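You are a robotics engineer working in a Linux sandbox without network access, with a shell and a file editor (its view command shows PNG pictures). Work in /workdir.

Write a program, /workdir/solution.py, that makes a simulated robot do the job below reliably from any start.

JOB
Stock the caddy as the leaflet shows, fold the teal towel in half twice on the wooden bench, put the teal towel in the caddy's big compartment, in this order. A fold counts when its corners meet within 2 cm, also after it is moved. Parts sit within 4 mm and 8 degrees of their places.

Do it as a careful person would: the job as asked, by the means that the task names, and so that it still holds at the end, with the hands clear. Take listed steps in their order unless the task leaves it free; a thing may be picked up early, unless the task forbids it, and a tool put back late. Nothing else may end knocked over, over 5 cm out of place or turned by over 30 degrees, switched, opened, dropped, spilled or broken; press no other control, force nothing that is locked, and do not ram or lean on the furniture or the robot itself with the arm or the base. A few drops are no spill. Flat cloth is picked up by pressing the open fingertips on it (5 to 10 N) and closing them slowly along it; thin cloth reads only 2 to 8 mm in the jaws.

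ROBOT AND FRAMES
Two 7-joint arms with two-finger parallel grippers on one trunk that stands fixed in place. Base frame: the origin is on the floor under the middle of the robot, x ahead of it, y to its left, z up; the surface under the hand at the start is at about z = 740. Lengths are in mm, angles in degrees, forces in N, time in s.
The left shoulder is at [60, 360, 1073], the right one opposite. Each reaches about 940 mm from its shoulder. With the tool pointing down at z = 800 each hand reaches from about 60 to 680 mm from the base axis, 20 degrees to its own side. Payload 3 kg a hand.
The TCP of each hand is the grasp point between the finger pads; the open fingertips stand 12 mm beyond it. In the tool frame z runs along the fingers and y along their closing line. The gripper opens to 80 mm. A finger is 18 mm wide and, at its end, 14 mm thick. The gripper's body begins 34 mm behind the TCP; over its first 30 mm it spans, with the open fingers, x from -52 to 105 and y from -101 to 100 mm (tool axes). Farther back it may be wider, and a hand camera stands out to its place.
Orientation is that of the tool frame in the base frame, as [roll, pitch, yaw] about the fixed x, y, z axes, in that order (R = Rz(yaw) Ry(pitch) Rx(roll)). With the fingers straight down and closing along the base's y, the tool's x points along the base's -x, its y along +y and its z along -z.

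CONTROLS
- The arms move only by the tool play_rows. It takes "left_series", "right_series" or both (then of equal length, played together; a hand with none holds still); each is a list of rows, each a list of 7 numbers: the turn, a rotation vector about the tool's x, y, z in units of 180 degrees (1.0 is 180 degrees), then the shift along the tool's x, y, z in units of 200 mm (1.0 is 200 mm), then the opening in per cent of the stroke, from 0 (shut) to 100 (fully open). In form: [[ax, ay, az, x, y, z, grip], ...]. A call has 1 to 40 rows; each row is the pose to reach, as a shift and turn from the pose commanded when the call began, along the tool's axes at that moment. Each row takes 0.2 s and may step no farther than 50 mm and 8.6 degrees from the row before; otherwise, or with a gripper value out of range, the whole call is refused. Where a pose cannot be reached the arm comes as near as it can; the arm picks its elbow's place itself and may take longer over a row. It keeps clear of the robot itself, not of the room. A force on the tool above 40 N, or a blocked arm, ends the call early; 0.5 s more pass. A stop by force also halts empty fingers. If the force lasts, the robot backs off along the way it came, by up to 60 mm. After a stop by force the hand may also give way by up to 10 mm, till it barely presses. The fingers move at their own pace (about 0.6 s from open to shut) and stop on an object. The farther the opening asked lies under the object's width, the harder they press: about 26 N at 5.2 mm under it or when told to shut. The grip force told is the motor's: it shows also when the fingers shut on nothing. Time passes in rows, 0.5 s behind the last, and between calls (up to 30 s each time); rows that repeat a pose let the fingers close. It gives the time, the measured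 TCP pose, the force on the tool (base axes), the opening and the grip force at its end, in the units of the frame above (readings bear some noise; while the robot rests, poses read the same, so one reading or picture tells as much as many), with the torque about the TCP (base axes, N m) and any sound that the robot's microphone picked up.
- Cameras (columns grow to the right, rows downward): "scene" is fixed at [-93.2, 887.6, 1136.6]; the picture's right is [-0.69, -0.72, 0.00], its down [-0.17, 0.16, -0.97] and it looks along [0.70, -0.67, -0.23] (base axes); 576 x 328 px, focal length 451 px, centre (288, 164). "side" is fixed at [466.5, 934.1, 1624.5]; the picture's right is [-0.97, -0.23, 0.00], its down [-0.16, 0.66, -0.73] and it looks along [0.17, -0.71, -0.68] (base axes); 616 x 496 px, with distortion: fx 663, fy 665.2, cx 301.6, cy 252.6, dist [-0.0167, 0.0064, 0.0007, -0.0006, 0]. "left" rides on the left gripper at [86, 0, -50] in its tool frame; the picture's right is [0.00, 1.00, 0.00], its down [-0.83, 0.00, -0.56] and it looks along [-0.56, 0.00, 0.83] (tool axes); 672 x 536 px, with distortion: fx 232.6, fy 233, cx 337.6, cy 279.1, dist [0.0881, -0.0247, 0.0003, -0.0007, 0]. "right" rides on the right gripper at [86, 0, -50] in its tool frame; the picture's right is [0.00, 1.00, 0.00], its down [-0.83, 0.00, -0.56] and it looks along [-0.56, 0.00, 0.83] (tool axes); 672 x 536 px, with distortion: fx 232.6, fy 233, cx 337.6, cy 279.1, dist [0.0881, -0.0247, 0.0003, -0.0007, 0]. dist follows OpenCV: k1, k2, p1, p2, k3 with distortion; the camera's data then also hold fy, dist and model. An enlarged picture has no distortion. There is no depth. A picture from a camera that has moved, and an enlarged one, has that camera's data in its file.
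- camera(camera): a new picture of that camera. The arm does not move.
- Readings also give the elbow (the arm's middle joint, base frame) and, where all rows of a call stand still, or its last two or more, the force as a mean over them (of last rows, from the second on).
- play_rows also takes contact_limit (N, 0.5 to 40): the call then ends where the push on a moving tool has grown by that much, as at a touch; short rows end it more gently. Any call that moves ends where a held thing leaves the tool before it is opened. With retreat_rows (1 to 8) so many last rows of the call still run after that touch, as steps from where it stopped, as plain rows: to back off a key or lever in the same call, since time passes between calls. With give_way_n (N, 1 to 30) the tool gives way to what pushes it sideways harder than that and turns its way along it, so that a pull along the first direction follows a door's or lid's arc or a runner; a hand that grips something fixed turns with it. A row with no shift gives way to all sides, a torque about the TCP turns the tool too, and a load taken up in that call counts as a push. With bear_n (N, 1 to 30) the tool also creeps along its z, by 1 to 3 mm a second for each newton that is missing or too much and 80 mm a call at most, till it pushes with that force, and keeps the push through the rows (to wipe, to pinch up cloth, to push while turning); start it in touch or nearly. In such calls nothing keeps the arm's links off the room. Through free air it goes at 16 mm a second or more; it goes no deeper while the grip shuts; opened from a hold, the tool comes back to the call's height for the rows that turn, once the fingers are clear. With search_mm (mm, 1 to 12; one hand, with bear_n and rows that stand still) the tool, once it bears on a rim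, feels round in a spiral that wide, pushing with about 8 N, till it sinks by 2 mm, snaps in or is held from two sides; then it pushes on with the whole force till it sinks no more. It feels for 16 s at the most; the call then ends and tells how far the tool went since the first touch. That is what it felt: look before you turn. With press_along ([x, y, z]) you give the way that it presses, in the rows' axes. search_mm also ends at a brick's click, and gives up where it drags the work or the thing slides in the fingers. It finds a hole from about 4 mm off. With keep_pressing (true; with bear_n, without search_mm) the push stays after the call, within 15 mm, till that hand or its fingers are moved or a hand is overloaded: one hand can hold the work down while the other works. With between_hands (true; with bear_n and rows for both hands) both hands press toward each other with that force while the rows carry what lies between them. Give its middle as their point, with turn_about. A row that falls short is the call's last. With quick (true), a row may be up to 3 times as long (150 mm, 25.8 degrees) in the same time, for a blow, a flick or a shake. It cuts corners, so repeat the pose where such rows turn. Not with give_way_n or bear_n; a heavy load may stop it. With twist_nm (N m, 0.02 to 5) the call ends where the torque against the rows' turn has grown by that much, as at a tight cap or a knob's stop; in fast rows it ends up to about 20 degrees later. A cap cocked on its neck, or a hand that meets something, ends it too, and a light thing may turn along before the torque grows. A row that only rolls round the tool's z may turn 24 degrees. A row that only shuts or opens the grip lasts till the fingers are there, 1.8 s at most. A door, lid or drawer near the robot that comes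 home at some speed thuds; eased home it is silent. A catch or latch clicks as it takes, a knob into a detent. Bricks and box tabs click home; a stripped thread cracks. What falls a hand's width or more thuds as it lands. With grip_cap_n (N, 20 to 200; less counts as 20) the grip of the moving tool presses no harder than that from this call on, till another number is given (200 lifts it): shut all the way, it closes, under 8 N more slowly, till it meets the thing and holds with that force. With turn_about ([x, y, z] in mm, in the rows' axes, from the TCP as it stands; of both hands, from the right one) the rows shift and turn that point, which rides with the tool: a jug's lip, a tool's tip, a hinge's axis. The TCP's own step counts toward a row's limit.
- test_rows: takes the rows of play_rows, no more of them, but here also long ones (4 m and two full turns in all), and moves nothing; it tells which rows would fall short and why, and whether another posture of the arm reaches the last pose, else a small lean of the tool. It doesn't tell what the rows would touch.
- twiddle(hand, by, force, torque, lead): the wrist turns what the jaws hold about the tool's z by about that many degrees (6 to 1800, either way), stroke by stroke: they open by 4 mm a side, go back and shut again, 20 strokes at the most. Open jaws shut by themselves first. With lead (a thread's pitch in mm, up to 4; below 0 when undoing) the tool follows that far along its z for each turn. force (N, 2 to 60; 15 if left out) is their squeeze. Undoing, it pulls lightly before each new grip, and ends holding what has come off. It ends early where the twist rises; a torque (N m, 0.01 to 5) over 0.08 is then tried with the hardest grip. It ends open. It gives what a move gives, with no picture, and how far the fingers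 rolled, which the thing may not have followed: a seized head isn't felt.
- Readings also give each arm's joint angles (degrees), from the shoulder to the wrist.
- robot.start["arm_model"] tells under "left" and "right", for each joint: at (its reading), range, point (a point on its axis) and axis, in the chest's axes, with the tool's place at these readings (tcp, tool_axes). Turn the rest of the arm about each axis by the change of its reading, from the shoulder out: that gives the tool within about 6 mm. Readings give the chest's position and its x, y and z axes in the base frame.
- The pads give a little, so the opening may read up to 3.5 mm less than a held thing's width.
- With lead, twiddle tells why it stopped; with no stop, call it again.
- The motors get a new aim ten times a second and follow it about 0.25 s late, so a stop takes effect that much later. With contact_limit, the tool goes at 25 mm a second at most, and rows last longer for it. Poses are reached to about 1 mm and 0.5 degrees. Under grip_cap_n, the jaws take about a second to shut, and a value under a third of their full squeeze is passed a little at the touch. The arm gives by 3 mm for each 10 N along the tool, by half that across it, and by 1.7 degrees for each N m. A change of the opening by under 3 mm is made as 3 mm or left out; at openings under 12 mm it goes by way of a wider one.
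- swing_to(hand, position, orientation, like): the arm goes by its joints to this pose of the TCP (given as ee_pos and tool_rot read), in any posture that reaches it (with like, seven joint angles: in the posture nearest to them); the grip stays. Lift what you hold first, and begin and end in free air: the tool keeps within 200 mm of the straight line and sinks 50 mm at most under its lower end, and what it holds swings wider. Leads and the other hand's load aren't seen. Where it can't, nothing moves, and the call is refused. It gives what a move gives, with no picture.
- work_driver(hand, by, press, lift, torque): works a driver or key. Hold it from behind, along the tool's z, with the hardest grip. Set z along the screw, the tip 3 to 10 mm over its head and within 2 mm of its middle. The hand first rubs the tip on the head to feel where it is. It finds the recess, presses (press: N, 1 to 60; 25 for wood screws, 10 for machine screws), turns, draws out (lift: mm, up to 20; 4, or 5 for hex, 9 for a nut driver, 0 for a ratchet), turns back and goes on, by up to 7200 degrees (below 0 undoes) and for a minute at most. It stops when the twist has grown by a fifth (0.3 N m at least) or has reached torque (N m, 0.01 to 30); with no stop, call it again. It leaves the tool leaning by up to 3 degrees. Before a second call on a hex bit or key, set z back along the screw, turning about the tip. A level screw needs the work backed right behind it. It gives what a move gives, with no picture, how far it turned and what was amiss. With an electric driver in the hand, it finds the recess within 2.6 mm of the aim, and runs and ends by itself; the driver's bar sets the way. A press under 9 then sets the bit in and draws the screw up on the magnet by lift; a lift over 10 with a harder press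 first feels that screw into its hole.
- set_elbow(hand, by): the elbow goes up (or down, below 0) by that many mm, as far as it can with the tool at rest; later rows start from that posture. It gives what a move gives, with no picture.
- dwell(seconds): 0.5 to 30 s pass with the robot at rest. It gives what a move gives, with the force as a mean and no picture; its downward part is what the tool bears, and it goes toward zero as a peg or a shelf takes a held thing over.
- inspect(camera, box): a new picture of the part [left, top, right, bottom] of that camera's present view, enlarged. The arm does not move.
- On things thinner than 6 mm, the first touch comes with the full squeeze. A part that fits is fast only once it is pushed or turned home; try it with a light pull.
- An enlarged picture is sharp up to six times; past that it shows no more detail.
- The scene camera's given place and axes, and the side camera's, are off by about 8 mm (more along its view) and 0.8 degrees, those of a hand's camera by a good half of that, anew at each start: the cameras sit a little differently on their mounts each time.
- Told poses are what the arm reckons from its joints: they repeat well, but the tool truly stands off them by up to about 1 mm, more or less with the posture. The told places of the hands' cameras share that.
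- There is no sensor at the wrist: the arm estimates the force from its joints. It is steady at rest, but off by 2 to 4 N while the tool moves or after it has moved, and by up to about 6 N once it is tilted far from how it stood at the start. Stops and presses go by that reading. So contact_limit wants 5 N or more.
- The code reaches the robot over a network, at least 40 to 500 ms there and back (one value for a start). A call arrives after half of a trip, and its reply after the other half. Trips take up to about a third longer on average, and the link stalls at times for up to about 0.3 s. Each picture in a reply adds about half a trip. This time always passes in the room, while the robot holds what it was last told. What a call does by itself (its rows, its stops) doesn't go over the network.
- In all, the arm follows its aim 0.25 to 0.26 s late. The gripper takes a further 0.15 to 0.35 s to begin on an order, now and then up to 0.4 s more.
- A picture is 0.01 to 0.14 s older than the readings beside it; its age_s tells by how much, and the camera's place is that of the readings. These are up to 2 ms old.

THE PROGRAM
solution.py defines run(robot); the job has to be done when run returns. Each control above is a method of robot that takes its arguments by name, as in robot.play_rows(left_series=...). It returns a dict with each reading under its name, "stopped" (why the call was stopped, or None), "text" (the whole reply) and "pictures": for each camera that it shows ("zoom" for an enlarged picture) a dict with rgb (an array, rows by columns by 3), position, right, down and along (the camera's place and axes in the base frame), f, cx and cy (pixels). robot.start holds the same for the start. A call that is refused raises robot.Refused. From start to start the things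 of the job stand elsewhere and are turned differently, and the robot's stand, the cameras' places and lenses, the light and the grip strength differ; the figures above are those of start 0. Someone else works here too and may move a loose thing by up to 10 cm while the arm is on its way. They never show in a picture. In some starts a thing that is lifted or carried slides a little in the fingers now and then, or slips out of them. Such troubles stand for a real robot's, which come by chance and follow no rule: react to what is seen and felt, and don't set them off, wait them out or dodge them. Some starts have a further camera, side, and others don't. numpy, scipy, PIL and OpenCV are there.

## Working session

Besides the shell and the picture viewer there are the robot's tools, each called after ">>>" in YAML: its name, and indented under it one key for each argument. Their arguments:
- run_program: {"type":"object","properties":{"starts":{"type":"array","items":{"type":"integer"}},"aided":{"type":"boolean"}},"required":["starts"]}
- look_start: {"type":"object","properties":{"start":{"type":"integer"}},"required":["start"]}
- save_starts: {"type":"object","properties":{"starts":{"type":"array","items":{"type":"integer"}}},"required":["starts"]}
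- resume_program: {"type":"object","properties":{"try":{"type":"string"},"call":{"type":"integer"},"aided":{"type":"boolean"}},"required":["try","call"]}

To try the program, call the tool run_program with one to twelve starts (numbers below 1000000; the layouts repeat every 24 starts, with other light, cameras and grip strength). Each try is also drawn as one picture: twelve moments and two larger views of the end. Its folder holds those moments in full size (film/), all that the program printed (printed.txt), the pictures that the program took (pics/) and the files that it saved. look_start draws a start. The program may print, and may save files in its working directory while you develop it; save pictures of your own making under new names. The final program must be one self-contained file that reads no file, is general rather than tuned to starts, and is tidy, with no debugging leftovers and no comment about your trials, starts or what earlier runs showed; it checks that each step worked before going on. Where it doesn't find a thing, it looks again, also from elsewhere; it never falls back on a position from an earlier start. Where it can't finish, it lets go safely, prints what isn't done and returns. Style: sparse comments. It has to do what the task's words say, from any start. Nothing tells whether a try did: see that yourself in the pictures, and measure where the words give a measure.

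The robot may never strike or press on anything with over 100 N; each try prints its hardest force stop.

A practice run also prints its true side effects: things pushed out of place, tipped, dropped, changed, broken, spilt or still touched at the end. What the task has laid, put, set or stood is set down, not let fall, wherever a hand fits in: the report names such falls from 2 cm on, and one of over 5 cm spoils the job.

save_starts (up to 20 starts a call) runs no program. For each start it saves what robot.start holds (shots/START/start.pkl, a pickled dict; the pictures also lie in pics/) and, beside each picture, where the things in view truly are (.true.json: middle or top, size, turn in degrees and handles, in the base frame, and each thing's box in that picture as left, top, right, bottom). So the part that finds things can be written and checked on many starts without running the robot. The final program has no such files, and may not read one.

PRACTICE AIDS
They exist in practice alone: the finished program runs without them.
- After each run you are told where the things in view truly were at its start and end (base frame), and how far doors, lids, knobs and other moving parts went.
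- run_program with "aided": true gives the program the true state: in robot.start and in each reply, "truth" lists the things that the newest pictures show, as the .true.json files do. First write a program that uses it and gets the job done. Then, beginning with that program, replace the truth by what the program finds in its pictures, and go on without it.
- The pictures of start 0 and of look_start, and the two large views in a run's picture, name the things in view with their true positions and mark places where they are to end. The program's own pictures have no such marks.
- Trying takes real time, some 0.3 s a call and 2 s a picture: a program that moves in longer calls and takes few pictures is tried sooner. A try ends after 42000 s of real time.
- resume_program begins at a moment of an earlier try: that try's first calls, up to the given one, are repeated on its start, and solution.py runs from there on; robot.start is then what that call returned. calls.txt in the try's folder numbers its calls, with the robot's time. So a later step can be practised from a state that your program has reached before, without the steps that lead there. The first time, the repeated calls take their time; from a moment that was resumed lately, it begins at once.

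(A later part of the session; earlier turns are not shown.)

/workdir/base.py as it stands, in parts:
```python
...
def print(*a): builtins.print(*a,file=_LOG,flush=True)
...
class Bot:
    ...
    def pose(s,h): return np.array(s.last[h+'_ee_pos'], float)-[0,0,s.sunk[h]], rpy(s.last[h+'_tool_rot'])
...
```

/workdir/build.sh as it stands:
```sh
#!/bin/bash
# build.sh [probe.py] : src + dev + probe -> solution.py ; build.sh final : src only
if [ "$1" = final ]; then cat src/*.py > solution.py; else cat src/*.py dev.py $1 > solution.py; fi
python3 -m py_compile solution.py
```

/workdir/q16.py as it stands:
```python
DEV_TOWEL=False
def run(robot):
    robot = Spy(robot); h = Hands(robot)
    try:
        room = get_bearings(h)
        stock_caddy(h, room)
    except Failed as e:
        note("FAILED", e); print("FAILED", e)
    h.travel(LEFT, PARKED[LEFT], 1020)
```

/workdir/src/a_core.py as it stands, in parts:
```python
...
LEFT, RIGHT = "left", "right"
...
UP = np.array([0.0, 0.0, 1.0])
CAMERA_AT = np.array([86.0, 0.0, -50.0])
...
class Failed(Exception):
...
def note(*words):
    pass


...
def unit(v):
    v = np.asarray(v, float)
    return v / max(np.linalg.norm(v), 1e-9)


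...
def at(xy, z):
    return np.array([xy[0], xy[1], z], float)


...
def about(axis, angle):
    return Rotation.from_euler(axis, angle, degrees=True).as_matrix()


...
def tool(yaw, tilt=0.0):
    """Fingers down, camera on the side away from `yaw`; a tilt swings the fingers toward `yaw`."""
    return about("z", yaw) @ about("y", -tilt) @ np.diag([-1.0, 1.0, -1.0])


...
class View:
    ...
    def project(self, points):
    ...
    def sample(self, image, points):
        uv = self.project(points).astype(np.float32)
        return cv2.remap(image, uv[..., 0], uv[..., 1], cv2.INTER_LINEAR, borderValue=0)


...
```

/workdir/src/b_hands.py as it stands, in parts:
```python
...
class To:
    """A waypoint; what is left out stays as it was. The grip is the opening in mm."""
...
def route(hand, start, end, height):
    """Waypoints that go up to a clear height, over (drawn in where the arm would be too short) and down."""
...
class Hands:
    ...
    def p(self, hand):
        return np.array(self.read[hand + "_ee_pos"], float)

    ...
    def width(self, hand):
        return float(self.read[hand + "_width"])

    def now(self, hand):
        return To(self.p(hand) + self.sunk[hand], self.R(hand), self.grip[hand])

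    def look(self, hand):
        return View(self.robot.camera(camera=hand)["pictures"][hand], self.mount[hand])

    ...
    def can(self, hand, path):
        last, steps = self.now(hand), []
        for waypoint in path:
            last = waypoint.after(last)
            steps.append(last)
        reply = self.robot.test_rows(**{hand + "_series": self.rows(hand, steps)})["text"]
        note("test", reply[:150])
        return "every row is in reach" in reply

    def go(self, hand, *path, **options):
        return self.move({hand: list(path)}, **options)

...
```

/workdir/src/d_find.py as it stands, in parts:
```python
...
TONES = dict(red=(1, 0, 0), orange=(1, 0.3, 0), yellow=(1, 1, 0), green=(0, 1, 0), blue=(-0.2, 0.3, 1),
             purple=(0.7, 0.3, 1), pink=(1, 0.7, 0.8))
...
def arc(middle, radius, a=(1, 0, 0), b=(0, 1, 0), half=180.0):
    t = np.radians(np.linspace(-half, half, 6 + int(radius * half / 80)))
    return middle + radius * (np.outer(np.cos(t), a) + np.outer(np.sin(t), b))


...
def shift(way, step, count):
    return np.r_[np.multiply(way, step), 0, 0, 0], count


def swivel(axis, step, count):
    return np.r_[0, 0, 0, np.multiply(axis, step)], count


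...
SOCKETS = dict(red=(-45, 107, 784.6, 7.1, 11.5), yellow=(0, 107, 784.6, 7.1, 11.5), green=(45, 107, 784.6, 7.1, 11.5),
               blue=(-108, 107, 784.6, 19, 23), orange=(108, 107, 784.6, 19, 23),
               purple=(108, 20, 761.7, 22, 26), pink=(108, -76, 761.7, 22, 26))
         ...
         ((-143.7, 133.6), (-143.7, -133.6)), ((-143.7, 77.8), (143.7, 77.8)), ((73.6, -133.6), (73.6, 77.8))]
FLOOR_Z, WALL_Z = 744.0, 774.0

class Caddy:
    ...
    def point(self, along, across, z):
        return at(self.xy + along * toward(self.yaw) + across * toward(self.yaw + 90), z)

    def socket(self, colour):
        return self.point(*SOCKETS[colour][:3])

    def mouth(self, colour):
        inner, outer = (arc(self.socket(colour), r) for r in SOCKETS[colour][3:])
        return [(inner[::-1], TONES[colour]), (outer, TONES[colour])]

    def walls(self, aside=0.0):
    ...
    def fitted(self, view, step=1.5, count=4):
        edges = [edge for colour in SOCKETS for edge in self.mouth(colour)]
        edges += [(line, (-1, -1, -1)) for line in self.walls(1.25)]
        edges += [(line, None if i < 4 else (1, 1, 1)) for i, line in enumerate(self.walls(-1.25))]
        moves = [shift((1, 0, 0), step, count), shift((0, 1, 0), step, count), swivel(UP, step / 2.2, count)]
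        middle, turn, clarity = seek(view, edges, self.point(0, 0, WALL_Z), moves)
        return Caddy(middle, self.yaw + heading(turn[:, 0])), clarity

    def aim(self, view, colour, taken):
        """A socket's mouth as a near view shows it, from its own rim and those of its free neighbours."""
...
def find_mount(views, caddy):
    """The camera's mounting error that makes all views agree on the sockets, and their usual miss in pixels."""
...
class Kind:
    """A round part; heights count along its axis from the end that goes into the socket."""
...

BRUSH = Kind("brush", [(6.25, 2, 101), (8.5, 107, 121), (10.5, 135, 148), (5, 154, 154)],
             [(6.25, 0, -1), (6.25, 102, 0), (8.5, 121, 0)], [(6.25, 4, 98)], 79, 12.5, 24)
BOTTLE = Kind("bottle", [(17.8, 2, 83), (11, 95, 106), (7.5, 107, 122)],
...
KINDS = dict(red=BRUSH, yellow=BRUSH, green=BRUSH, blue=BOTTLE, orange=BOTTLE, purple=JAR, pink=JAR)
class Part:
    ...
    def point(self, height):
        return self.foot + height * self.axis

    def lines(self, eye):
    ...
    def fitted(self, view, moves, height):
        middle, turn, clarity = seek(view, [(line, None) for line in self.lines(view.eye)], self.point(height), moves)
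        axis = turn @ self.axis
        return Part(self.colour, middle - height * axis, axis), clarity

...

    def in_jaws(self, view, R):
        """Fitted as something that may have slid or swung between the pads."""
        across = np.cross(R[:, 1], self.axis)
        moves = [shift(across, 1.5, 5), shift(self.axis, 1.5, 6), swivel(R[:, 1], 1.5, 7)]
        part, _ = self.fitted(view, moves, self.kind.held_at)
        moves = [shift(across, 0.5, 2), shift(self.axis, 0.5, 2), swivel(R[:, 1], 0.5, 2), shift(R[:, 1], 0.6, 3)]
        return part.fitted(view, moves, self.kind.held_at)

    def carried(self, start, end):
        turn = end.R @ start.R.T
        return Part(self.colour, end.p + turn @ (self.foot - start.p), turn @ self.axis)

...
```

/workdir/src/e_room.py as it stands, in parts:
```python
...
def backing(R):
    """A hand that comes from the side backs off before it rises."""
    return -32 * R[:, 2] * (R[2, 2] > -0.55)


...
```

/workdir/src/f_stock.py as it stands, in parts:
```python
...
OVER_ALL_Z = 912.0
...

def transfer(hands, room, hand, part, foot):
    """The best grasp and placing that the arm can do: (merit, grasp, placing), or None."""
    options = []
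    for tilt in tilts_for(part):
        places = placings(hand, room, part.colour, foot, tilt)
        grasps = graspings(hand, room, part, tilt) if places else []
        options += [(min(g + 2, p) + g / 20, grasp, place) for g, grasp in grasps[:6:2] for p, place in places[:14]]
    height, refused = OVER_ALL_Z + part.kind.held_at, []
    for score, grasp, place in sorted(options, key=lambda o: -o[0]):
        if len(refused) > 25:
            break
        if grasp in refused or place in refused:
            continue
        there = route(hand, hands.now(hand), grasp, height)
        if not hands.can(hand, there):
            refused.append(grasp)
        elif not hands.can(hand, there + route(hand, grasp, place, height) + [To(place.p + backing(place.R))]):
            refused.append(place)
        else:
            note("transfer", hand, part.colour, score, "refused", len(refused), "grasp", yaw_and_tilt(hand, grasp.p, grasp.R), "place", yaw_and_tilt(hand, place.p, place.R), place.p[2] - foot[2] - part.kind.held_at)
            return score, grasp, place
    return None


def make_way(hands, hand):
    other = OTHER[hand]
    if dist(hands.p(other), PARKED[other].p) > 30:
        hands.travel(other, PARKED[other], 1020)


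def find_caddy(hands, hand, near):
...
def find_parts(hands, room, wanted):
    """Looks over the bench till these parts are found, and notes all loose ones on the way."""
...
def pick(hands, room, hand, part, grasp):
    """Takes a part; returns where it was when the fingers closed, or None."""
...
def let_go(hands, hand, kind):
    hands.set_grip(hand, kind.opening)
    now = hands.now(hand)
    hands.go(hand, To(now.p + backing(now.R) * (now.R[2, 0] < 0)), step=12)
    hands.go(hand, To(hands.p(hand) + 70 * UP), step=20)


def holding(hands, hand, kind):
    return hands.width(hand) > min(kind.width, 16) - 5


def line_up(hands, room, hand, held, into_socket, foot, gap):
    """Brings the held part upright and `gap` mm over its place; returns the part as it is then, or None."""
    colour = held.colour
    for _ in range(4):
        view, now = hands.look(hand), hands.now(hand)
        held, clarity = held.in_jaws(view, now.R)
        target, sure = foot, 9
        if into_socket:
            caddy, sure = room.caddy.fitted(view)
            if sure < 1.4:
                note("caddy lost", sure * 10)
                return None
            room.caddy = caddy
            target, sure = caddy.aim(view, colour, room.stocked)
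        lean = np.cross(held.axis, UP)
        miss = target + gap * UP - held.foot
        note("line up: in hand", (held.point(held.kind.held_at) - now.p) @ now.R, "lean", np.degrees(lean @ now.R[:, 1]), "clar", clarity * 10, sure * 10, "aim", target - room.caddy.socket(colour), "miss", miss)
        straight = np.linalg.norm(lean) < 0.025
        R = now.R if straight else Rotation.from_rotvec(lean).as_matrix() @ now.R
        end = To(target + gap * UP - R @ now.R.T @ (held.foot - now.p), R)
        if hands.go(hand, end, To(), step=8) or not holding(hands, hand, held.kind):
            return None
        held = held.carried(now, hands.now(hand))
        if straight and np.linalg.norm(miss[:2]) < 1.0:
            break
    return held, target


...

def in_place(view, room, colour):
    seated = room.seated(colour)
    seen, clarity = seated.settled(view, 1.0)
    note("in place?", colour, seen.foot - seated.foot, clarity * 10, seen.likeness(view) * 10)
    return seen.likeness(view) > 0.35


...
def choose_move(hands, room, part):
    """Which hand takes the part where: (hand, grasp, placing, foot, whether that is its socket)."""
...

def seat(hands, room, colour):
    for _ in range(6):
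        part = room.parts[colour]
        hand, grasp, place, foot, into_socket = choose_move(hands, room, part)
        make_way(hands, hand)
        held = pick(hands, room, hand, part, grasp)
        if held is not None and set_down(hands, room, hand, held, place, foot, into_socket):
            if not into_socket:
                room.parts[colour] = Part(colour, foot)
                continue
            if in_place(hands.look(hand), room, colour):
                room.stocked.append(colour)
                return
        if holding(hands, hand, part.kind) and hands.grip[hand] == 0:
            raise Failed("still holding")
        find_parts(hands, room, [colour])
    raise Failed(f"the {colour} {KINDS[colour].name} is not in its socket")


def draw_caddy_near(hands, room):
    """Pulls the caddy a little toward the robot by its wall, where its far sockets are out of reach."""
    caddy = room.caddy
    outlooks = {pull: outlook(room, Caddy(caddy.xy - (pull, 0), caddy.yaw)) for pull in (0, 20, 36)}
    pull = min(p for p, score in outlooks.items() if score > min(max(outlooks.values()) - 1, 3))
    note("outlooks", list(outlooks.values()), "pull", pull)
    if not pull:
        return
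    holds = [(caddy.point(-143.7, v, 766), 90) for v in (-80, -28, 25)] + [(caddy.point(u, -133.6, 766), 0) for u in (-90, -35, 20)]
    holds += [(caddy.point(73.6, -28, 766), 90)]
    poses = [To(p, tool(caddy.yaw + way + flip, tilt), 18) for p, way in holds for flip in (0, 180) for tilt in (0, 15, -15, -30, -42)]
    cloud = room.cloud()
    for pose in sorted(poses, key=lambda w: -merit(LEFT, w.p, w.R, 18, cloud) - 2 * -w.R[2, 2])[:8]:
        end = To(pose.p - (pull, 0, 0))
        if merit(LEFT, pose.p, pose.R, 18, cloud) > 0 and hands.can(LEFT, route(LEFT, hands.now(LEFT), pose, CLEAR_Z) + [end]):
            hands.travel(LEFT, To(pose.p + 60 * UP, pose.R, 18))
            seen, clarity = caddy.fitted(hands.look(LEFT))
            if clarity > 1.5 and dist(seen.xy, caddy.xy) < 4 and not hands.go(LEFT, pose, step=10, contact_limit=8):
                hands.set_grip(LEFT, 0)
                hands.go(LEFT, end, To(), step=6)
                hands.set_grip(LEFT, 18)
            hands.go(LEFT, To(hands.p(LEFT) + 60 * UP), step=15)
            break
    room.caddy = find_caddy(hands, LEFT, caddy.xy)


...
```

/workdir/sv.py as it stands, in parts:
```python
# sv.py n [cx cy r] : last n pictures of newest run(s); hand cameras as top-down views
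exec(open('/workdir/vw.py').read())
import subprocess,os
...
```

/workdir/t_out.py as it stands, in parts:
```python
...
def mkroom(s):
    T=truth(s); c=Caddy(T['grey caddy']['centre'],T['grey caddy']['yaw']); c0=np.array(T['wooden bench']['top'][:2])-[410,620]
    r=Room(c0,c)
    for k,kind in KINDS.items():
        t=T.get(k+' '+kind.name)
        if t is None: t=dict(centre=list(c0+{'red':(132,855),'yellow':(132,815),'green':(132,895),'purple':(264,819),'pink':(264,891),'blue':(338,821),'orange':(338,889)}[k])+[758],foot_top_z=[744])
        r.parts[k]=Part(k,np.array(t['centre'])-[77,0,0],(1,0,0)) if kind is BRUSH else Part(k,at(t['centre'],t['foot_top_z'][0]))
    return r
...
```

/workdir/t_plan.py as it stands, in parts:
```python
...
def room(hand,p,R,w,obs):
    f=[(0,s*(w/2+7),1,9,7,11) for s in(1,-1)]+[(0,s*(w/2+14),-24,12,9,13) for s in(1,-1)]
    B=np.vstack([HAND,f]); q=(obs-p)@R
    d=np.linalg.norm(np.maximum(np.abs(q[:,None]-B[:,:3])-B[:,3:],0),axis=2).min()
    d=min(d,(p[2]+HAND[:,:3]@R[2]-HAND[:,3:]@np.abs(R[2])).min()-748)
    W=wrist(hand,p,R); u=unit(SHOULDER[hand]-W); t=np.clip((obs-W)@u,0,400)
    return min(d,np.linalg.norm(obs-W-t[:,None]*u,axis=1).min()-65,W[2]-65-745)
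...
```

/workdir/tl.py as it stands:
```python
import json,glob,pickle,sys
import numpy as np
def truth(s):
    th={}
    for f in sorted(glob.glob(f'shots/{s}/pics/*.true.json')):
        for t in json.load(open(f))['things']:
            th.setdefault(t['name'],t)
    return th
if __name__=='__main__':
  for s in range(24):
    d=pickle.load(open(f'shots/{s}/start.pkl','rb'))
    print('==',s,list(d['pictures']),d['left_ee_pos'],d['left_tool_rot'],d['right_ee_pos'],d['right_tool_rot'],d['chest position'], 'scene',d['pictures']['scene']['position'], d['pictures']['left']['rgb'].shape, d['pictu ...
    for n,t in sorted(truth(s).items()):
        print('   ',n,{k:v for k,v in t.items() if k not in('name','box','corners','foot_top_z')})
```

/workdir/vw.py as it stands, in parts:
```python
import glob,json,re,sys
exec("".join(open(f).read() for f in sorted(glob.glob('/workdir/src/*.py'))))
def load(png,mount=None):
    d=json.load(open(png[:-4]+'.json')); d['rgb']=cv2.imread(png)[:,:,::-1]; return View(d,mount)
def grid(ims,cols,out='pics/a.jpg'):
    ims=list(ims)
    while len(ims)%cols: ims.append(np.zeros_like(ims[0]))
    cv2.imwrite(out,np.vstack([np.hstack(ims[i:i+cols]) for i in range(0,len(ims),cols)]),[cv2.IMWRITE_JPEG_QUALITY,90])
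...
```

View /workdir/pics/a.jpg

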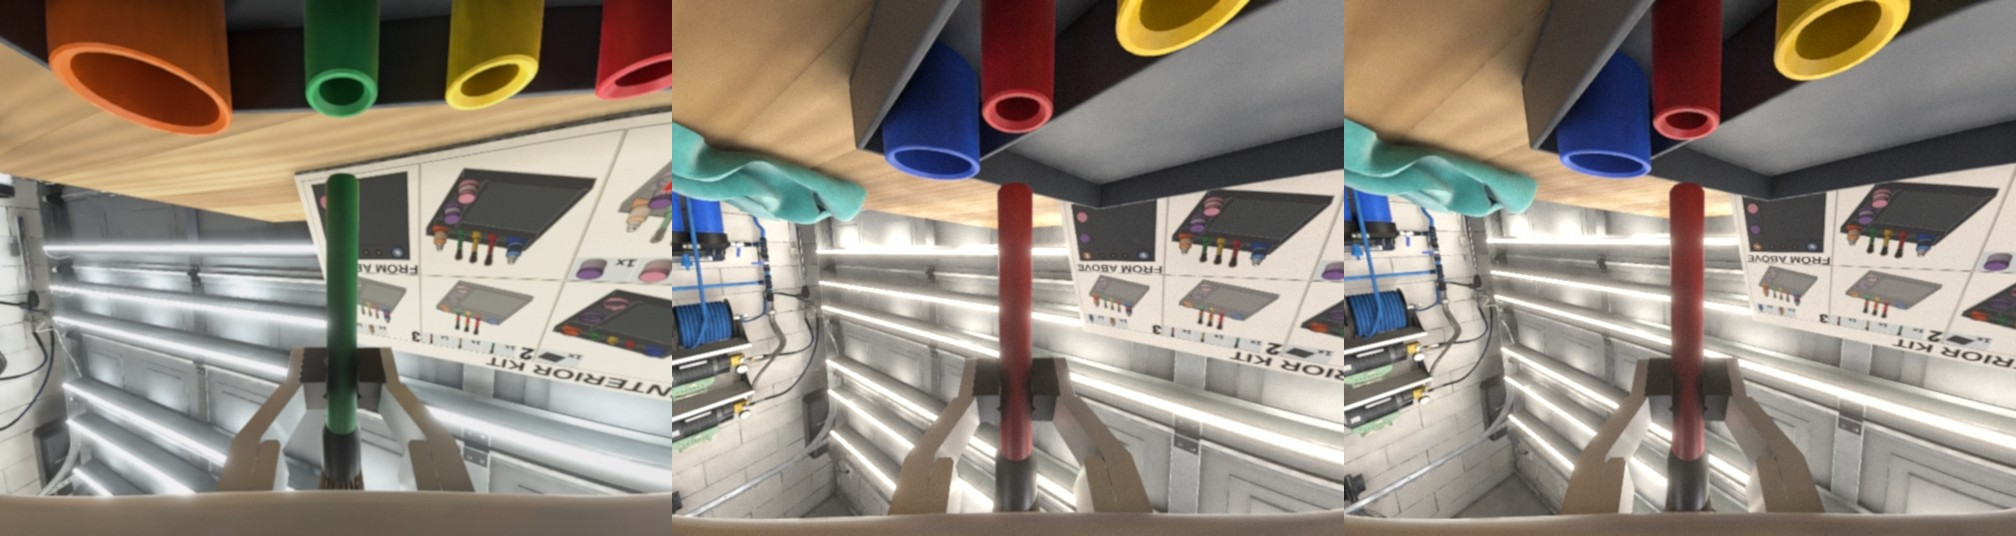

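```bash
cd /workdir && cat > off.py <<'E'
exec(open('/workdir/vw.py').read())
from tl import truth
import pickle,os
np.set_printoptions(precision=2,suppress=True,linewidth=170)
def cal(run,hand='left'):
    f=f'runs/{run}/cal_{hand}.pkl'
    if not os.path.exists(f):
        s=int(run.split('start')[1])%24; T=truth(s); c=Caddy(T['grey caddy']['centre'],T['grey caddy']['yaw'])
        fs=sorted(glob.glob(f'runs/{run}/pics/*_{hand}.png'))[2:6]
        m,c,miss=find_mount([load(x) for x in fs],c); pickle.dump((m,c.xy,c.yaw),open(f,'wb'))
    m,xy,yaw=pickle.load(open(f,'rb')); return m,Caddy(xy,yaw)
def tcp(v):
    A=np.array([[0,1,0],[-0.83,0,-0.56],[-0.56,0,0.83]],float).T; A=Rotation.from_matrix(A).as_matrix()
    R=v.told_axes@A.T; return To(v.told_at-R@CAMERA_AT,R)
def edge_off(v,p,n,span=2.5):
    t=np.arange(-span,span+.01,.05); prof=v.sample(cv2.GaussianBlur(v.rgb.astype(np.float32),(0,0),.6),(p+t[:,None]*n)[None])[0]
    g=ndimage.gaussian_filter1d(np.linalg.norm(np.gradient(prof,axis=0),axis=1),5); return t[g.argmax()]
def zoom(v,c,r,lines=(),size=500):
    Z=size/(2*r); M=np.array([[Z,0,-(c[0]-r)*Z],[0,Z,-(c[1]-r)*Z]]); im=cv2.warpAffine(v.rgb[:,:,::-1].copy(),M,(size,size),flags=cv2.INTER_CUBIC)
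    for l in lines:
        for q in (v.project(l)-c+r)*Z:
            if np.abs(q).max()<5000: cv2.circle(im,tuple(np.round(q*8).astype(int)),9,(255,0,255),-1,cv2.LINE_AA,3)
    return im
E
cat > t_h1.py <<'E'
exec(open('off.py').read())
ims=[]
for run,pic,k,up in (('041_start3','043','red',4.1),('041_start3','047','red',4.1),('041_start0','056','green',8.7)):
    m,c=cal(run); v=load(f'runs/{run}/pics/{pic}_left.png',m); now=tcp(v)
    G=tool(0,-28); p=Part(k,now.p+now.R@G.T@np.array([-79,0,-up]),now.R@G.T@np.array([1,0,0.]))
    b=now.R[:,1]; print(run,pic,now.p,p.foot)
    E=np.array([[edge_off(v,p.point(h)+s*6.25*b,s*b) for h in range(3,66,6)] for s in(1,-1)]); print('dr',E.mean(0),'\ndy',(E[0]-E[1])/2)
    a=unit(at((v.eye-p.foot)[:2],0)); print('tip',edge_off(v,p.point(0)-a*5,-p.axis,4),'ferrule',edge_off(v,p.point(102)+a*6.25,p.axis,4))
    ims+=[zoom(v,v.project(p.point(-8)),70,p.lines(v.eye)+[l for l,_ in c.mouth(k)]*(run[-1]=='3')),zoom(v,v.project(p.point(95)),70,p.lines(v.eye))]
grid(ims[:2]+ims[4:],4)
E
python3 t_h1.py
```

```text
041_start3 043 [650.08 -29.67 884.51] [653.32 -31.94 805.5 ]
dr [ 0.12  0.12  0.12 -0.03 -0.3  -0.18  0.02 -0.05 -0.05 -0.18 -0.1 ] 
dy [-0.17 -0.12 -0.17 -0.27 -0.15 -0.12 -0.22 -0.35 -0.4  -0.32 -0.35]
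tip 2.5999999999999766 ferrule 0.5499999999999838
041_start3 047 [642.31 -23.88 883.14] [648.93 -27.97 804.42]
dr [ 0.15  0.15  0.07 -0.18 -0.3  -0.1  -0.1   0.02 -0.05 -0.35 -0.03] 
dy [-0.15 -0.15 -0.17 -0.17 -0.1  -0.05 -0.25 -0.22 -0.35 -0.4  -0.12]
tip 2.3499999999999774 ferrule 0.2999999999999847
041_start0 056 [793.25  14.21 885.73] [801.3   10.52 806.74]
dr [-0.03  1.92  1.37  0.55  0.27  0.95  0.02 -0.03 -0.28  0.02  0.05] 
dy [ 1.32 -0.57  0.02  0.7   0.92  1.55  0.62  0.62  0.92  0.67  0.6 ]
tip 3.9999999999999716 ferrule -1.3500000000000094
```

View /workdir/pics/a.jpg

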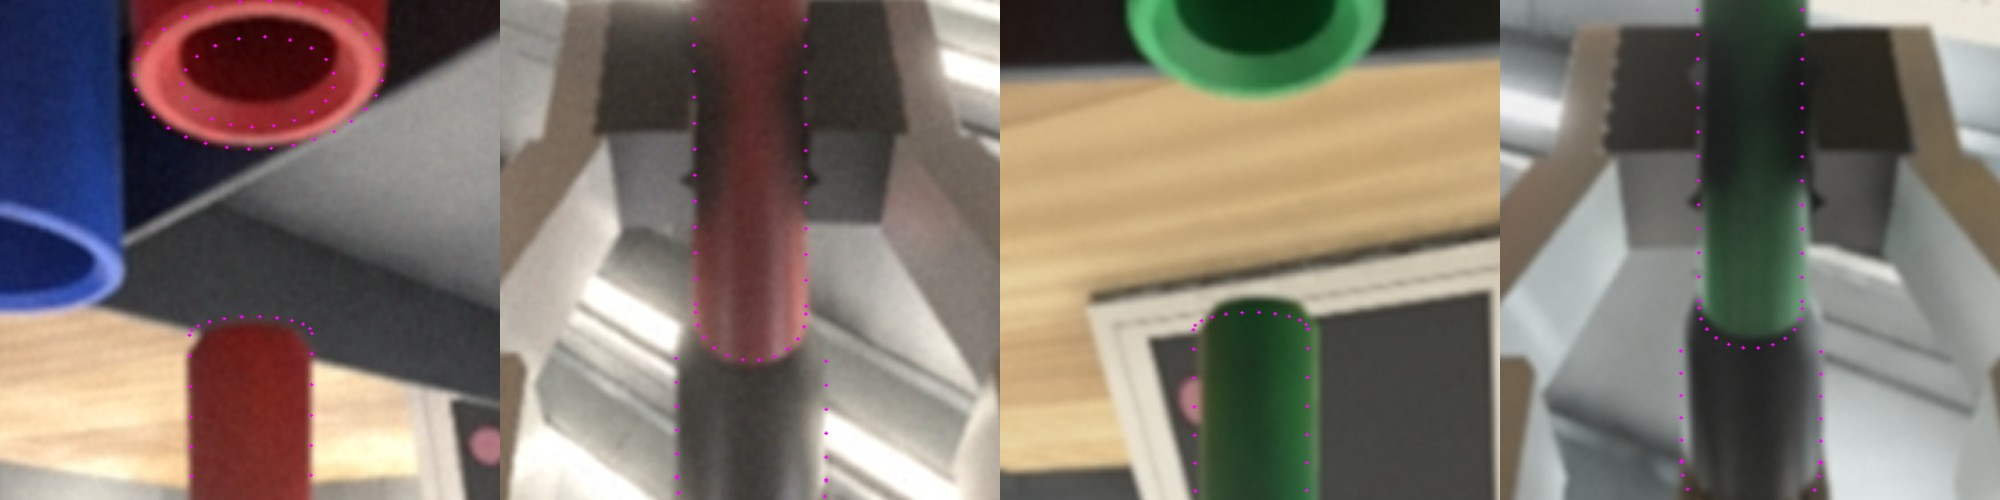

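```bash
cd /workdir
python3 - <<'E'
s=open('src/d_find.py').read()
s=s.replace('''        inner, outer = (arc(self.socket(colour), r) for r in SOCKETS[colour][3:])
        return [(inner[::-1], TONES[colour]), (outer, TONES[colour])]
''','''        inner, outer = SOCKETS[colour][3:]
        return [(arc(self.socket(colour) - FUNNEL * UP, inner)[::-1], TONES[colour]),
                (arc(self.socket(colour), outer), TONES[colour])]
''')
s=s.replace('FLOOR_Z, WALL_Z = 744.0, 774.0','FLOOR_Z, WALL_Z, FUNNEL = 744.0, 774.0, 3.5')
s=s.replace('784.6','785').replace('761.7','762')
open('src/d_find.py','w').write(s)
E
cat > t_h2.py <<'E'
exec(open('off.py').read())
ims=[]
for run,pic in (('041_start3','043'),('041_start0','056')):
    os.remove(f'runs/{run}/cal_left.pkl'); m,c=cal(run); v=load(f'runs/{run}/pics/{pic}_left.png',m)
    if run[-1]=='0': c=Caddy(c.xy-[18,0],c.yaw)
    c=c.fitted(v)[0]; print(m,c.xy,c.yaw)
    k={'3':'red','0':'green'}[run[-1]]; print(c.aim(v,k,[])[0]-c.socket(k))
    for kk in ((k,'yellow','blue') if k=='red' else (k,'yellow','orange')): ims.append(zoom(v,v.project(c.socket(kk)),60 if kk not in('blue','orange') else 100,[l for l,_ in c.mouth(kk)],400))
    v=load(f'runs/{run}/pics/022_left.png',m); c=cal(run)[1]
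    for kk in ('pink','blue'): ims.append(zoom(v,v.project(c.socket(kk)),32,[l for l,_ in c.mouth(kk)],400))
grid(ims,5)
E
python3 t_h2.py
```

```text
[-2.55 -1.89 -0.25 -0.34  0.15  0.42] [742.08  42.27] 105.39137188905968
[ 0.2 -0.2 -0.2]
[-0.5   0.3  -1.71 -0.73 -0.28  0.7 ] [708.03  94.53] -110.24176568523778
[ 0.36  0.22 -0.42]
```

View /workdir/pics/a.jpg

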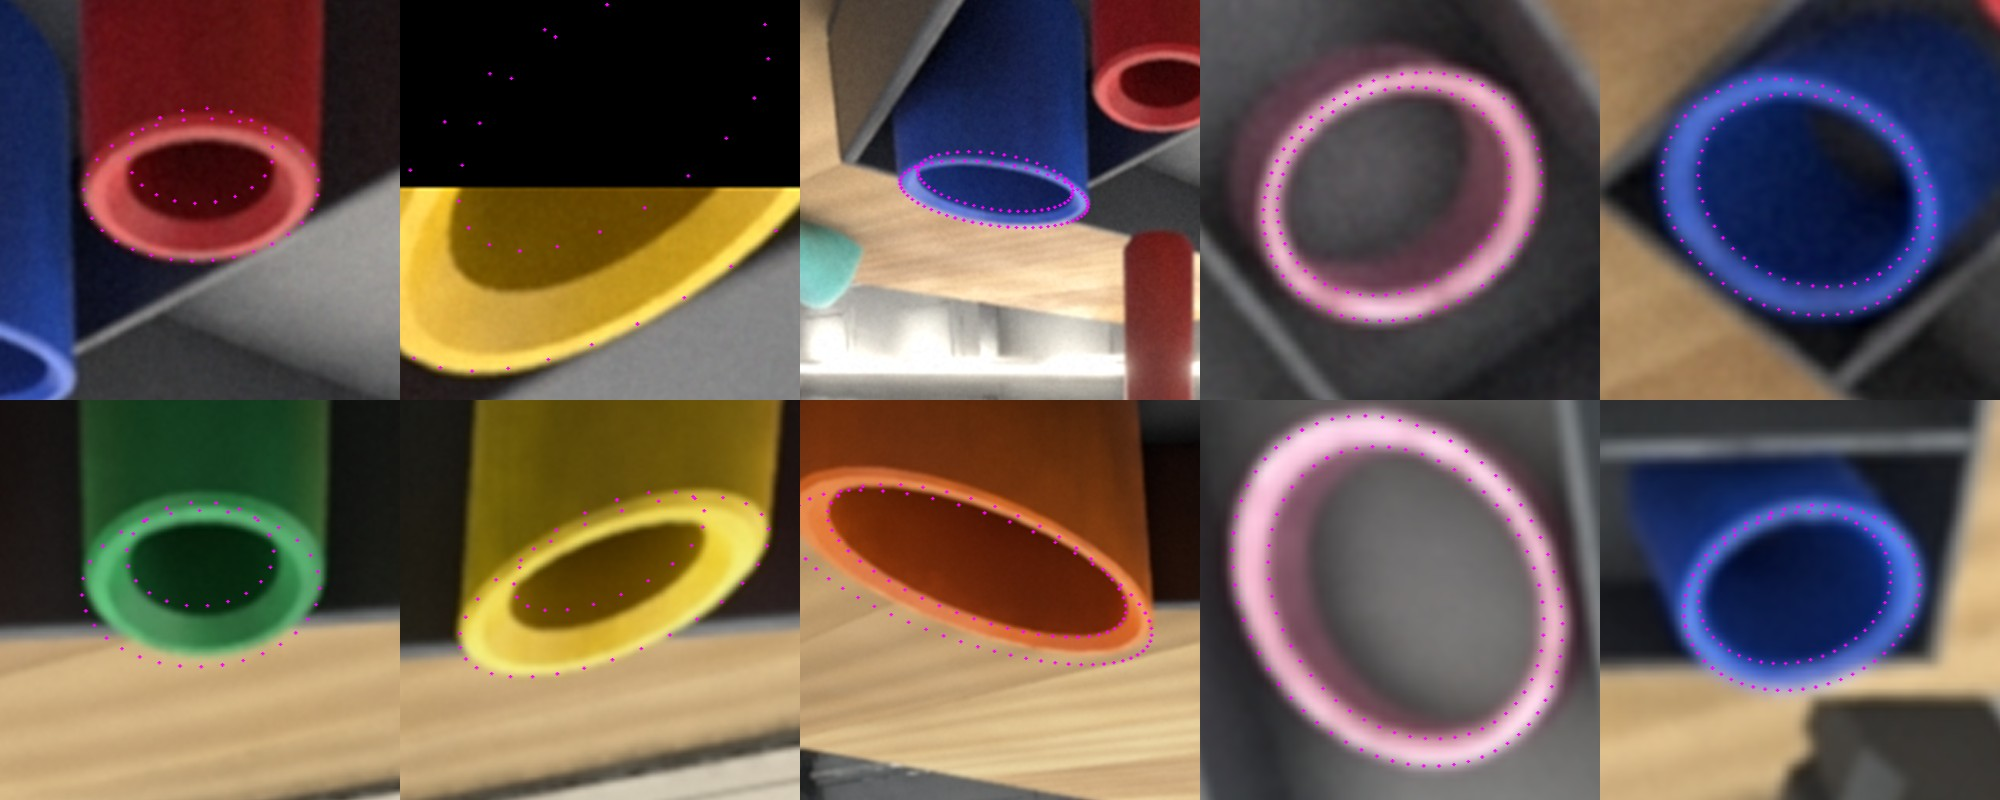

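```bash
cd /workdir && python3 - <<'E'
s=open('src/d_find.py').read()
s=s.replace('744.0, 774.0, 3.5','744.0, 774.0, 2.0')
s=s.replace('''BRUSH = Kind("brush", [(6.25, 2, 101), (8.5, 107, 121), (10.5, 135, 148), (5, 154, 154)],
             [(6.25, 0, -1), (6.25, 102, 0), (8.5, 121, 0)]''','''BRUSH = Kind("brush", [(6.25, 4, 101), (8.3, 107, 121), (10.5, 135, 148), (5, 154, 154)],
             [(4.3, 0, -1), (6.25, 102, 0), (8.5, 121, 0)]''')
i=s.index('    def in_jaws('); j=s.index('    def carried(')
s=s[:i]+'''    def in_jaws(self, view, R):
        """Fitted as something that may have slid between the pads, and swung only if the picture insists."""
        height, slide, aside = self.kind.held_at, shift(self.axis, 1.5, 10), shift(R[:, 1], 0.6, 3)
        slid, clarity = self.fitted(view, [slide, aside], height)
        swung, better = slid.fitted(view, [slide, swivel(R[:, 1], 2, 10)], height)
        note("in jaws", clarity * 10, better * 10, "swing", np.degrees(np.cross(slid.axis, swung.axis) @ R[:, 1]), "slide", (slid.foot - self.foot) @ self.axis, (swung.point(height) - self.point(height)) @ self.axis)
        return swung if better > 1.1 * clarity else slid

'''+s[j:]
open('src/d_find.py','w').write(s)

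s=open('src/f_stock.py').read()
s=s.replace('''        elif not hands.can(hand, there + route(hand, grasp, place, height) + [To(place.p + backing(place.R))]):
''','''        elif not hands.can(hand, there + route(hand, grasp, place, height) + leeway(place)):
''')
s=s.replace('''def transfer(''','''def leeway(pose):
    return [To(pose.p + backing(pose.R)), To(pose.p + 50 * UP, pose.R @ about("y", 3)), To(R=pose.R @ about("y", -3))]


def transfer(''')
i=s.index('def line_up('); j=s.index('def in_place(')
s=s[:i]+'''def line_up(hands, room, hand, held, foot, into_socket):
    """Brings the held part upright over its place; returns it and the mouth it is to enter, or None."""
    view, now = hands.look(hand), hands.now(hand)
    held, mouth = held.in_jaws(view, now.R), foot
    if into_socket:
        caddy, clarity = room.caddy.fitted(view)
        mouth, sure = caddy.aim(view, held.colour, room.stocked)
        note("caddy", caddy.xy - room.caddy.xy, caddy.yaw - room.caddy.yaw, clarity * 10, "aim", mouth - caddy.socket(held.colour), sure * 10)
        if sure < 1.6:
            return None
        room.caddy = caddy
    note("in hand", (held.point(held.kind.held_at) - now.p) @ now.R, "miss", mouth - held.foot)
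    righted = Rotation.from_rotvec(np.cross(held.axis, UP)).as_matrix() @ now.R
    for R in (righted, now.R):
        end = To(mouth + 12 * UP - R @ now.R.T @ (held.foot - now.p), R)
        if not hands.go(hand, end, step=10):
            return held.carried(now, hands.now(hand)), mouth
    return None


def set_down(hands, room, hand, held, place, foot, into_socket):
    """Lowers the held part to its place; tells whether it got there."""
    kind = held.kind
    depth = SOCKETS[held.colour][2] - FLOOR_Z if into_socket else 0
    early = place.p[2] - foot[2] - kind.held_at if into_socket else -4
    over = To(place.p + (depth + 28 - early) * UP, place.R)
    start = hands.now(hand)
    if hands.go(hand, *route(hand, start, over, OVER_ALL_Z + kind.held_at), step=36):
        return False
    for nudge in (0, 2.5, -2.5):
        held = held.carried(start, hands.now(hand))
        lined = line_up(hands, room, hand, held, foot, into_socket) if holding(hands, hand, kind) else None
        if lined is None:
            return False
        held, mouth = lined
        start = hands.now(hand)
        p = start.p + mouth - held.foot + nudge * np.cross(start.R[:, 1], UP)
        hands.go(hand, To(p + 6 * UP), To(p + (early + 1 - depth) * UP), step=5, contact_limit=7)
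        sunk = p[2] - hands.p(hand)[2]
        note("sunk", sunk, "of", depth - early - 1, hands.read[hand + "_ft_force"], hands.width(hand))
        if sunk > depth - max(early, 0) - 6 and (sunk > 4 or not into_socket):
            return True
        hands.go(hand, To(p + 28 * UP), step=10)
    return False


'''+s[j:]
i=s.index('def seat('); j=s.index('def draw_caddy_near(')
s=s[:i]+'''def put_back(hands, hand, kind, grasp):
    hands.go(hand, *route(hand, hands.now(hand), To(grasp.p + 25 * UP, grasp.R), OVER_ALL_Z + kind.held_at), step=36)
    hands.go(hand, To(grasp.p - 2 * UP), step=5, contact_limit=6)
    let_go(hands, hand, kind)


def seat(hands, room, colour):
    for _ in range(6):
        part = room.parts[colour]
        hand, grasp, place, foot, into_socket = choose_move(hands, room, part)
        make_way(hands, hand)
        held = pick(hands, room, hand, part, grasp)
        grasp = hands.now(hand)
        if held is not None and set_down(hands, room, hand, held, place, foot, into_socket):
            let_go(hands, hand, part.kind)
            if not into_socket:
                room.parts[colour] = Part(colour, foot)
                continue
            if in_place(hands.look(hand), room, colour):
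                room.stocked.append(colour)
                return
        elif held is not None and holding(hands, hand, part.kind):
            put_back(hands, hand, part.kind, grasp)
        make_way(hands, LEFT)
        room.caddy = find_caddy(hands, LEFT, room.caddy.xy)
        find_parts(hands, room, [colour])
    raise Failed(f"the {colour} {KINDS[colour].name} is not in its socket")


'''+s[j:]
open('src/f_stock.py','w').write(s)
s=open('src/b_hands.py').read()
s=s.replace('''        note("test", reply[:150])
''','''        if "every row" not in reply: note("test", reply[:120])
''')
open('src/b_hands.py','w').write(s)
E
./build.sh q16.py
```

```text
(no output)
```

>>> run_program:
  starts: [5,3]
  aided: true

```text
start 5: the program ran to its end; ended at 190 s after 92 calls; force stops 0; side effects: none; picture: runs/042_start5/film.png
truly, at the start (base frame, mm): grey caddy middle [735.0, -21.0, 762.0], turned -162.0 degrees; green brush middle [652.0, 275.0, 758.0], turned -90.0 degrees; red brush middle [652.0, 235.0, 758.0], turned -90.0 degrees; yellow brush middle [652.0, 195.0, 758.0], turned -90.0 degrees; orange bottle middle [821.0, 390.0, 801.0], turned 63.0 degrees; blue bottle middle [858.0, 201.0, 805.0], turned -90.0 degrees; purple jar middle [784.0, 199.0, 768.0], turned -90.0 degrees; pink jar middle [784.0, 271.0, 768.0], turned -90.0 degrees; teal towel middle [709.0, -463.0, 763.0], its own corners [[725.0, -443.0, 741.0], [760.0, -536.0, 741.0], [735.0, -499.0, 793.0], [600.0, -396.0, 741.0]], 26% lying open; wooden bench top [930.0, 0.0, 740.0], turned -90.0 degrees; caddy's big compartment top [759.0, 16.0, 744.0], turned -162.0 degrees; white drying tray middle [730.0, 235.0, 749.0], turned -90.0 degrees
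truly, at the end (base frame, mm): grey caddy middle [714.0, -20.0, 762.0], turned -162.0 degrees; green brush middle [705.0, -136.0, 821.0], turned -164.0 degrees; red brush middle [789.0, -108.0, 821.0], turned -123.0 degrees; yellow brush middle [747.0, -122.0, 821.0], turned -151.0 degrees; orange bottle middle [821.0, 390.0, 801.0], turned 63.0 degrees; blue bottle middle [858.0, 200.0, 805.0], turned -90.0 degrees; purple jar middle [784.0, 198.0, 768.0], turned -90.0 degrees; pink jar middle [784.0, 270.0, 768.0], turned -90.0 degrees; teal towel middle [709.0, -463.0, 763.0], its own corners [[725.0, -443.0, 741.0], [760.0, -536.0, 741.0], [735.0, -499.0, 793.0], [600.0, -396.0, 741.0]], 26% lying open; wooden bench top [930.0, 0.0, 740.0], turned -90.0 degrees; caddy's big compartment top [738.0, 17.0, 744.0], turned -162.0 degrees
FAILED no way to bring the blue bottle to its socket

start 3: the program ran to its end; ended at 157 s after 71 calls; force stops 0; side effects: none; picture: runs/042_start3/film.png
truly, at the start (base frame, mm): grey caddy middle [744.0, 43.0, 762.0], turned 105.0 degrees; green brush middle [652.0, 375.0, 758.0], turned -90.0 degrees; red brush middle [652.0, 335.0, 758.0], turned -90.0 degrees; yellow brush middle [652.0, 295.0, 758.0], turned -90.0 degrees; orange bottle middle [860.0, 420.0, 801.0], turned -21.0 degrees; blue bottle middle [846.0, 293.0, 805.0], turned 167.0 degrees; purple jar middle [784.0, 299.0, 768.0], turned -90.0 degrees; pink jar middle [784.0, 371.0, 768.0], turned -90.0 degrees; teal towel middle [671.0, -364.0, 758.0], its own corners [[691.0, -338.0, 741.0], [737.0, -435.0, 741.0], [688.0, -403.0, 791.0], [577.0, -264.0, 741.0]], 29% lying open; wooden bench top [930.0, 100.0, 740.0],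 turned -90.0 degrees; caddy's big compartment top [780.0, 16.0, 744.0], turned 105.0 degrees; white drying tray middle [730.0, 334.0, 749.0], turned -90.0 degrees
truly, at the end (base frame, mm): grey caddy middle [744.0, 42.0, 762.0], turned 105.0 degrees; green brush middle [651.0, 381.0, 758.0], turned -91.0 degrees; red brush middle [905.0, 83.0, 749.0], turned -166.0 degrees; yellow brush middle [650.0, 301.0, 758.0], turned -91.0 degrees; orange bottle middle [860.0, 420.0, 801.0], turned -21.0 degrees; blue bottle middle [843.0, 294.0, 805.0], turned 166.0 degrees; purple jar middle [782.0, 302.0, 768.0], turned -91.0 degrees; pink jar middle [783.0, 374.0, 768.0], turned -91.0 degrees; teal towel middle [671.0, -364.0, 758.0], its own corners [[691.0, -338.0, 741.0], [737.0, -435.0, 741.0], [688.0, -403.0, 791.0], [577.0, -264.0, 741.0]], 29% lying open; wooden bench top [930.0, 100.0, 740.0], turned -90.0 degrees; caddy's big compartment top [780.0, 16.0, 744.0], turned 105.0 degrees
FAILED not found: the red brush
```

```bash
cd /workdir; for s in 5 3; do grep -v spotted runs/042_start$s/log.txt | cut -c1-150; done
```

```text
  3   1.8 caddy votes 6.0
 12  21.3 marks 28
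 12  21.3 mount [0.9,1.1,-8.5,0.6,-0.1,0.6] 18.6
 21  45.0 marks 28
 21  45.0 mount [2.8,-0.8,13.7,-0,-0.2,0] 22.1
 27  59.9 outlooks [-3.1,0,-0.1] pull 20
 37  86.0 caddy votes 5.5
 39  86.0 transfer left red 10.1 refused 0 grasp [-0.4,-28] place [-32.9,62] 12.0
 41  91.7 before grasp [574,235,758] [2.4,0.5,0] clarity 27.8 like 10.0
 44  99.4 holds 11.9 [-0,-0.9,-0.1]
 46 105.3 in jaws 31.3 32.3 swing 2.4 slide -0.7 0.3
 46 105.3 caddy [0.7,2.7] 0.1 43.1 aim [-0.7,0.4,0.6] 61.8
 46 105.3 in hand [-1.5,-0,4.2] miss [-3.2,4.8,-27.5]
 48 110.3 sunk 27.7 of 28.0 [-0.1,4.6,0.3] 11.9
 52 115.4 in place? red [-1.3,1.4,0.3] 32.8 5.0
 54 115.4 transfer left yellow 4.9 refused 0 grasp [-0.4,-28] place [-62.1,62] 6.0
 56 122.5 before grasp [574,192,758] [2.6,-0.8,0] clarity 28.1 like 10.0
 58 128.4 stopped stopped in row 7 (left hand): the force on the tool changed by as much as was asked; the commanded pose now lies on the row's line, 
 59 130.4 holds 11.6 [0.4,-0.9,3.6]
 61 136.3 in jaws 22.6 22.8 swing -1.1 slide 0.3 -0.1
 61 136.3 caddy [0.7,0.2] -0.4 45.4 aim [0,-0.4,-0.2] 96.3
 61 136.3 in hand [-3.8,-0.3,7.2] miss [-5.1,6.3,-29.2]
 63 141.5 sunk 34.6 of 34.0 [0.9,3.9,1] 11.6
 67 146.8 in place? yellow [2,-2.7,-0.4] 24.9 5.0
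 69 146.8 transfer left green 1.2 refused 0 grasp [-0.4,-28] place [-73.6,62] 6.0
 71 153.7 before grasp [574,271,758] [1.6,-3.6,0] clarity 26.5 like 10.0
 74 161.4 holds 11.9 [0,0.3,-0.8]
 76 168.5 in jaws 28.1 27.9 swing 0.7 slide 1.1 1.4
 76 168.5 caddy [-0.2,-0.6] 0.4 46.2 aim [0.1,-0.6,-0.5] 78.5
 76 168.5 in hand [-2.7,0.1,2.7] miss [-1.4,2.4,-29]
 78 173.6 sunk 34.2 of 34.0 [0.6,3,2.7] 11.9
 82 178.9 in place? green [1.2,-3,-0.8] 27.5 5.7
 83 178.9 test right hand would fall short: row 5, 6, 7 (row 5: the arm would meet the other arm; short by 60.0 mm and 3.0 degrees; no 
 84 178.9 test right hand would fall short: row 5, 6, 7 (row 5: the arm would meet the other arm; short by 53.0 mm and 3.0 degrees; no 
 85 178.9 test right hand would fall short: row 5, 6, 7 (row 5: the arm would meet the other arm; short by 43.0 mm and 4.0 degrees; no 
 86 178.9 test right hand would fall short: row 5, 6, 7 (row 5: the arm would meet the other arm; short by 44.0 mm and 1.0 degrees; no 
 87 178.9 test right hand would fall short: row 6, 7 (row 6: the arm would meet the other arm; short by 97.0 mm and 3.0 degrees; no cle
 88 178.9 test right hand would fall short: row 6, 7 (row 6: the arm would meet the other arm; short by 108.0 mm and 5.0 degrees; no cl
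 89 178.9 test right hand would fall short: row 5, 6, 7 (row 5: the arm would meet the other arm; short by 50.0 mm and 3.0 degrees; no 
 90 178.9 test right hand would fall short: row 5, 6, 7 (row 5: the arm would meet the other arm; short by 40.0 mm and 3.0 degrees; no 
 91 178.9 test right hand would fall short: row 5, 6, 7 (row 5: the arm would meet the other arm; short by 72.0 mm and 4.0 degrees; no 
 91 178.9 FAILED no way to bring the blue bottle to its socket
  3   2.4 caddy votes 5.6
 12  20.2 marks 28
 12  20.2 mount [-3.2,2.1,3.3,0.1,-0.3,0.3] 16.4
 21  41.0 marks 28
 21  41.0 mount [-3.1,-2.6,-0.8,-0.5,0.2,0.1] 22.7
 24  48.5 outlooks [6.1,5.4,5.7] pull 0
 26  48.5 transfer left red 10.1 refused 0 grasp [-0,-28] place [-33.4,62] 12.0
 28  55.4 before grasp [574,333,758] [0.5,0.3,0] clarity 24.7 like 10.0
 31  61.8 holds 11.9 [-0.2,-0.8,0.1]
 33  68.7 in jaws 23.4 23.0 swing 0.2 slide 1.7 1.9
 33  68.7 caddy [-2.4,1.1] 0.4 37.8 aim [0.6,-0.3,-0.5] 62.2
 33  68.7 in hand [-3.9,-1.5,3.2] miss [-4.9,2.7,-29.7]
 35  72.9 stopped stopped in row 9 (left hand): the force on the tool changed by as much as was asked; the commanded pose now lies on the row's line, 
 35  72.9 sunk 18.5 of 28.0 [-2.4,0.3,2.8] 11.2
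 37  74.6 in jaws 22.6 22.5 swing -0.8 slide 0.4 -0.0
 37  74.6 caddy [-0.1,0.4] 0.1 36.3 aim [1.3,-0.8,-0.6] 61.8
 37  74.6 in hand [-4.2,-1.3,3] miss [-0.1,-0.2,-28.5]
 39  79.0 stopped stopped in row 9 (left hand): the force on the tool changed by as much as was asked; the commanded pose now lies on the row's line, 
 39  79.0 sunk 15.6 of 28.0 [-2.6,0.4,1.3] 11.2
 41  80.7 in jaws 22.2 22.1 swing 0.2 slide -0.4 -0.3
 41  80.7 caddy [0.3,-0.3] -0.0 36.3 aim [1,-0.7,-0.6] 61.0
 41  80.7 in hand [-3.9,-1.3,3.2] miss [-2.9,1.9,-27.9]
 43  84.3 stopped stopped in row 6 (left hand): the force on the tool changed by as much as was asked; the commanded pose now lies on the row's line, 
 43  84.3 sunk 1.4 of 28.0 [-4,0.6,3.7] 11.2
 45  87.6 stopped stopped in row 7 (left hand): the held thing left the tool; the commanded pose is now the measured one
 47 102.9 stopped stopped in row 32 (left hand): the force on the tool changed by as much as was asked; the commanded pose now lies on the row's line,
 52 110.5 caddy votes 5.1
 70 150.7 FAILED not found: the red brush
```

```bash
cd /workdir && ls runs/042_start3/pics | grep left.png | tr '\n' ' '; ls runs/042_start3/film; python3 - <<'E'
exec(open('vw.py').read())
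fs=sorted(glob.glob('runs/042_start3/pics/*_left.png'))
grid([cv2.resize(cv2.imread(f),None,fx=.75,fy=.75) for f in fs[7:15]],4)
E
```

```text
000_left.png 003_left.png 019_left.png 022_left.png 024_left.png 027_left.png 031_left.png 036_left.png 043_left.png 048_left.png 053_left.png 068_left.png 072_left.png 076_left.png 080_left.png 083_left.png 087_left.png 091_left.png 00_0s.png
01_15s.png
02_28s.png
03_41s.png
04_53s.png
05_69s.png
06_81s.png
07_96s.png
08_111s.png
09_124s.png
10_138s.png
11_157s.png
```

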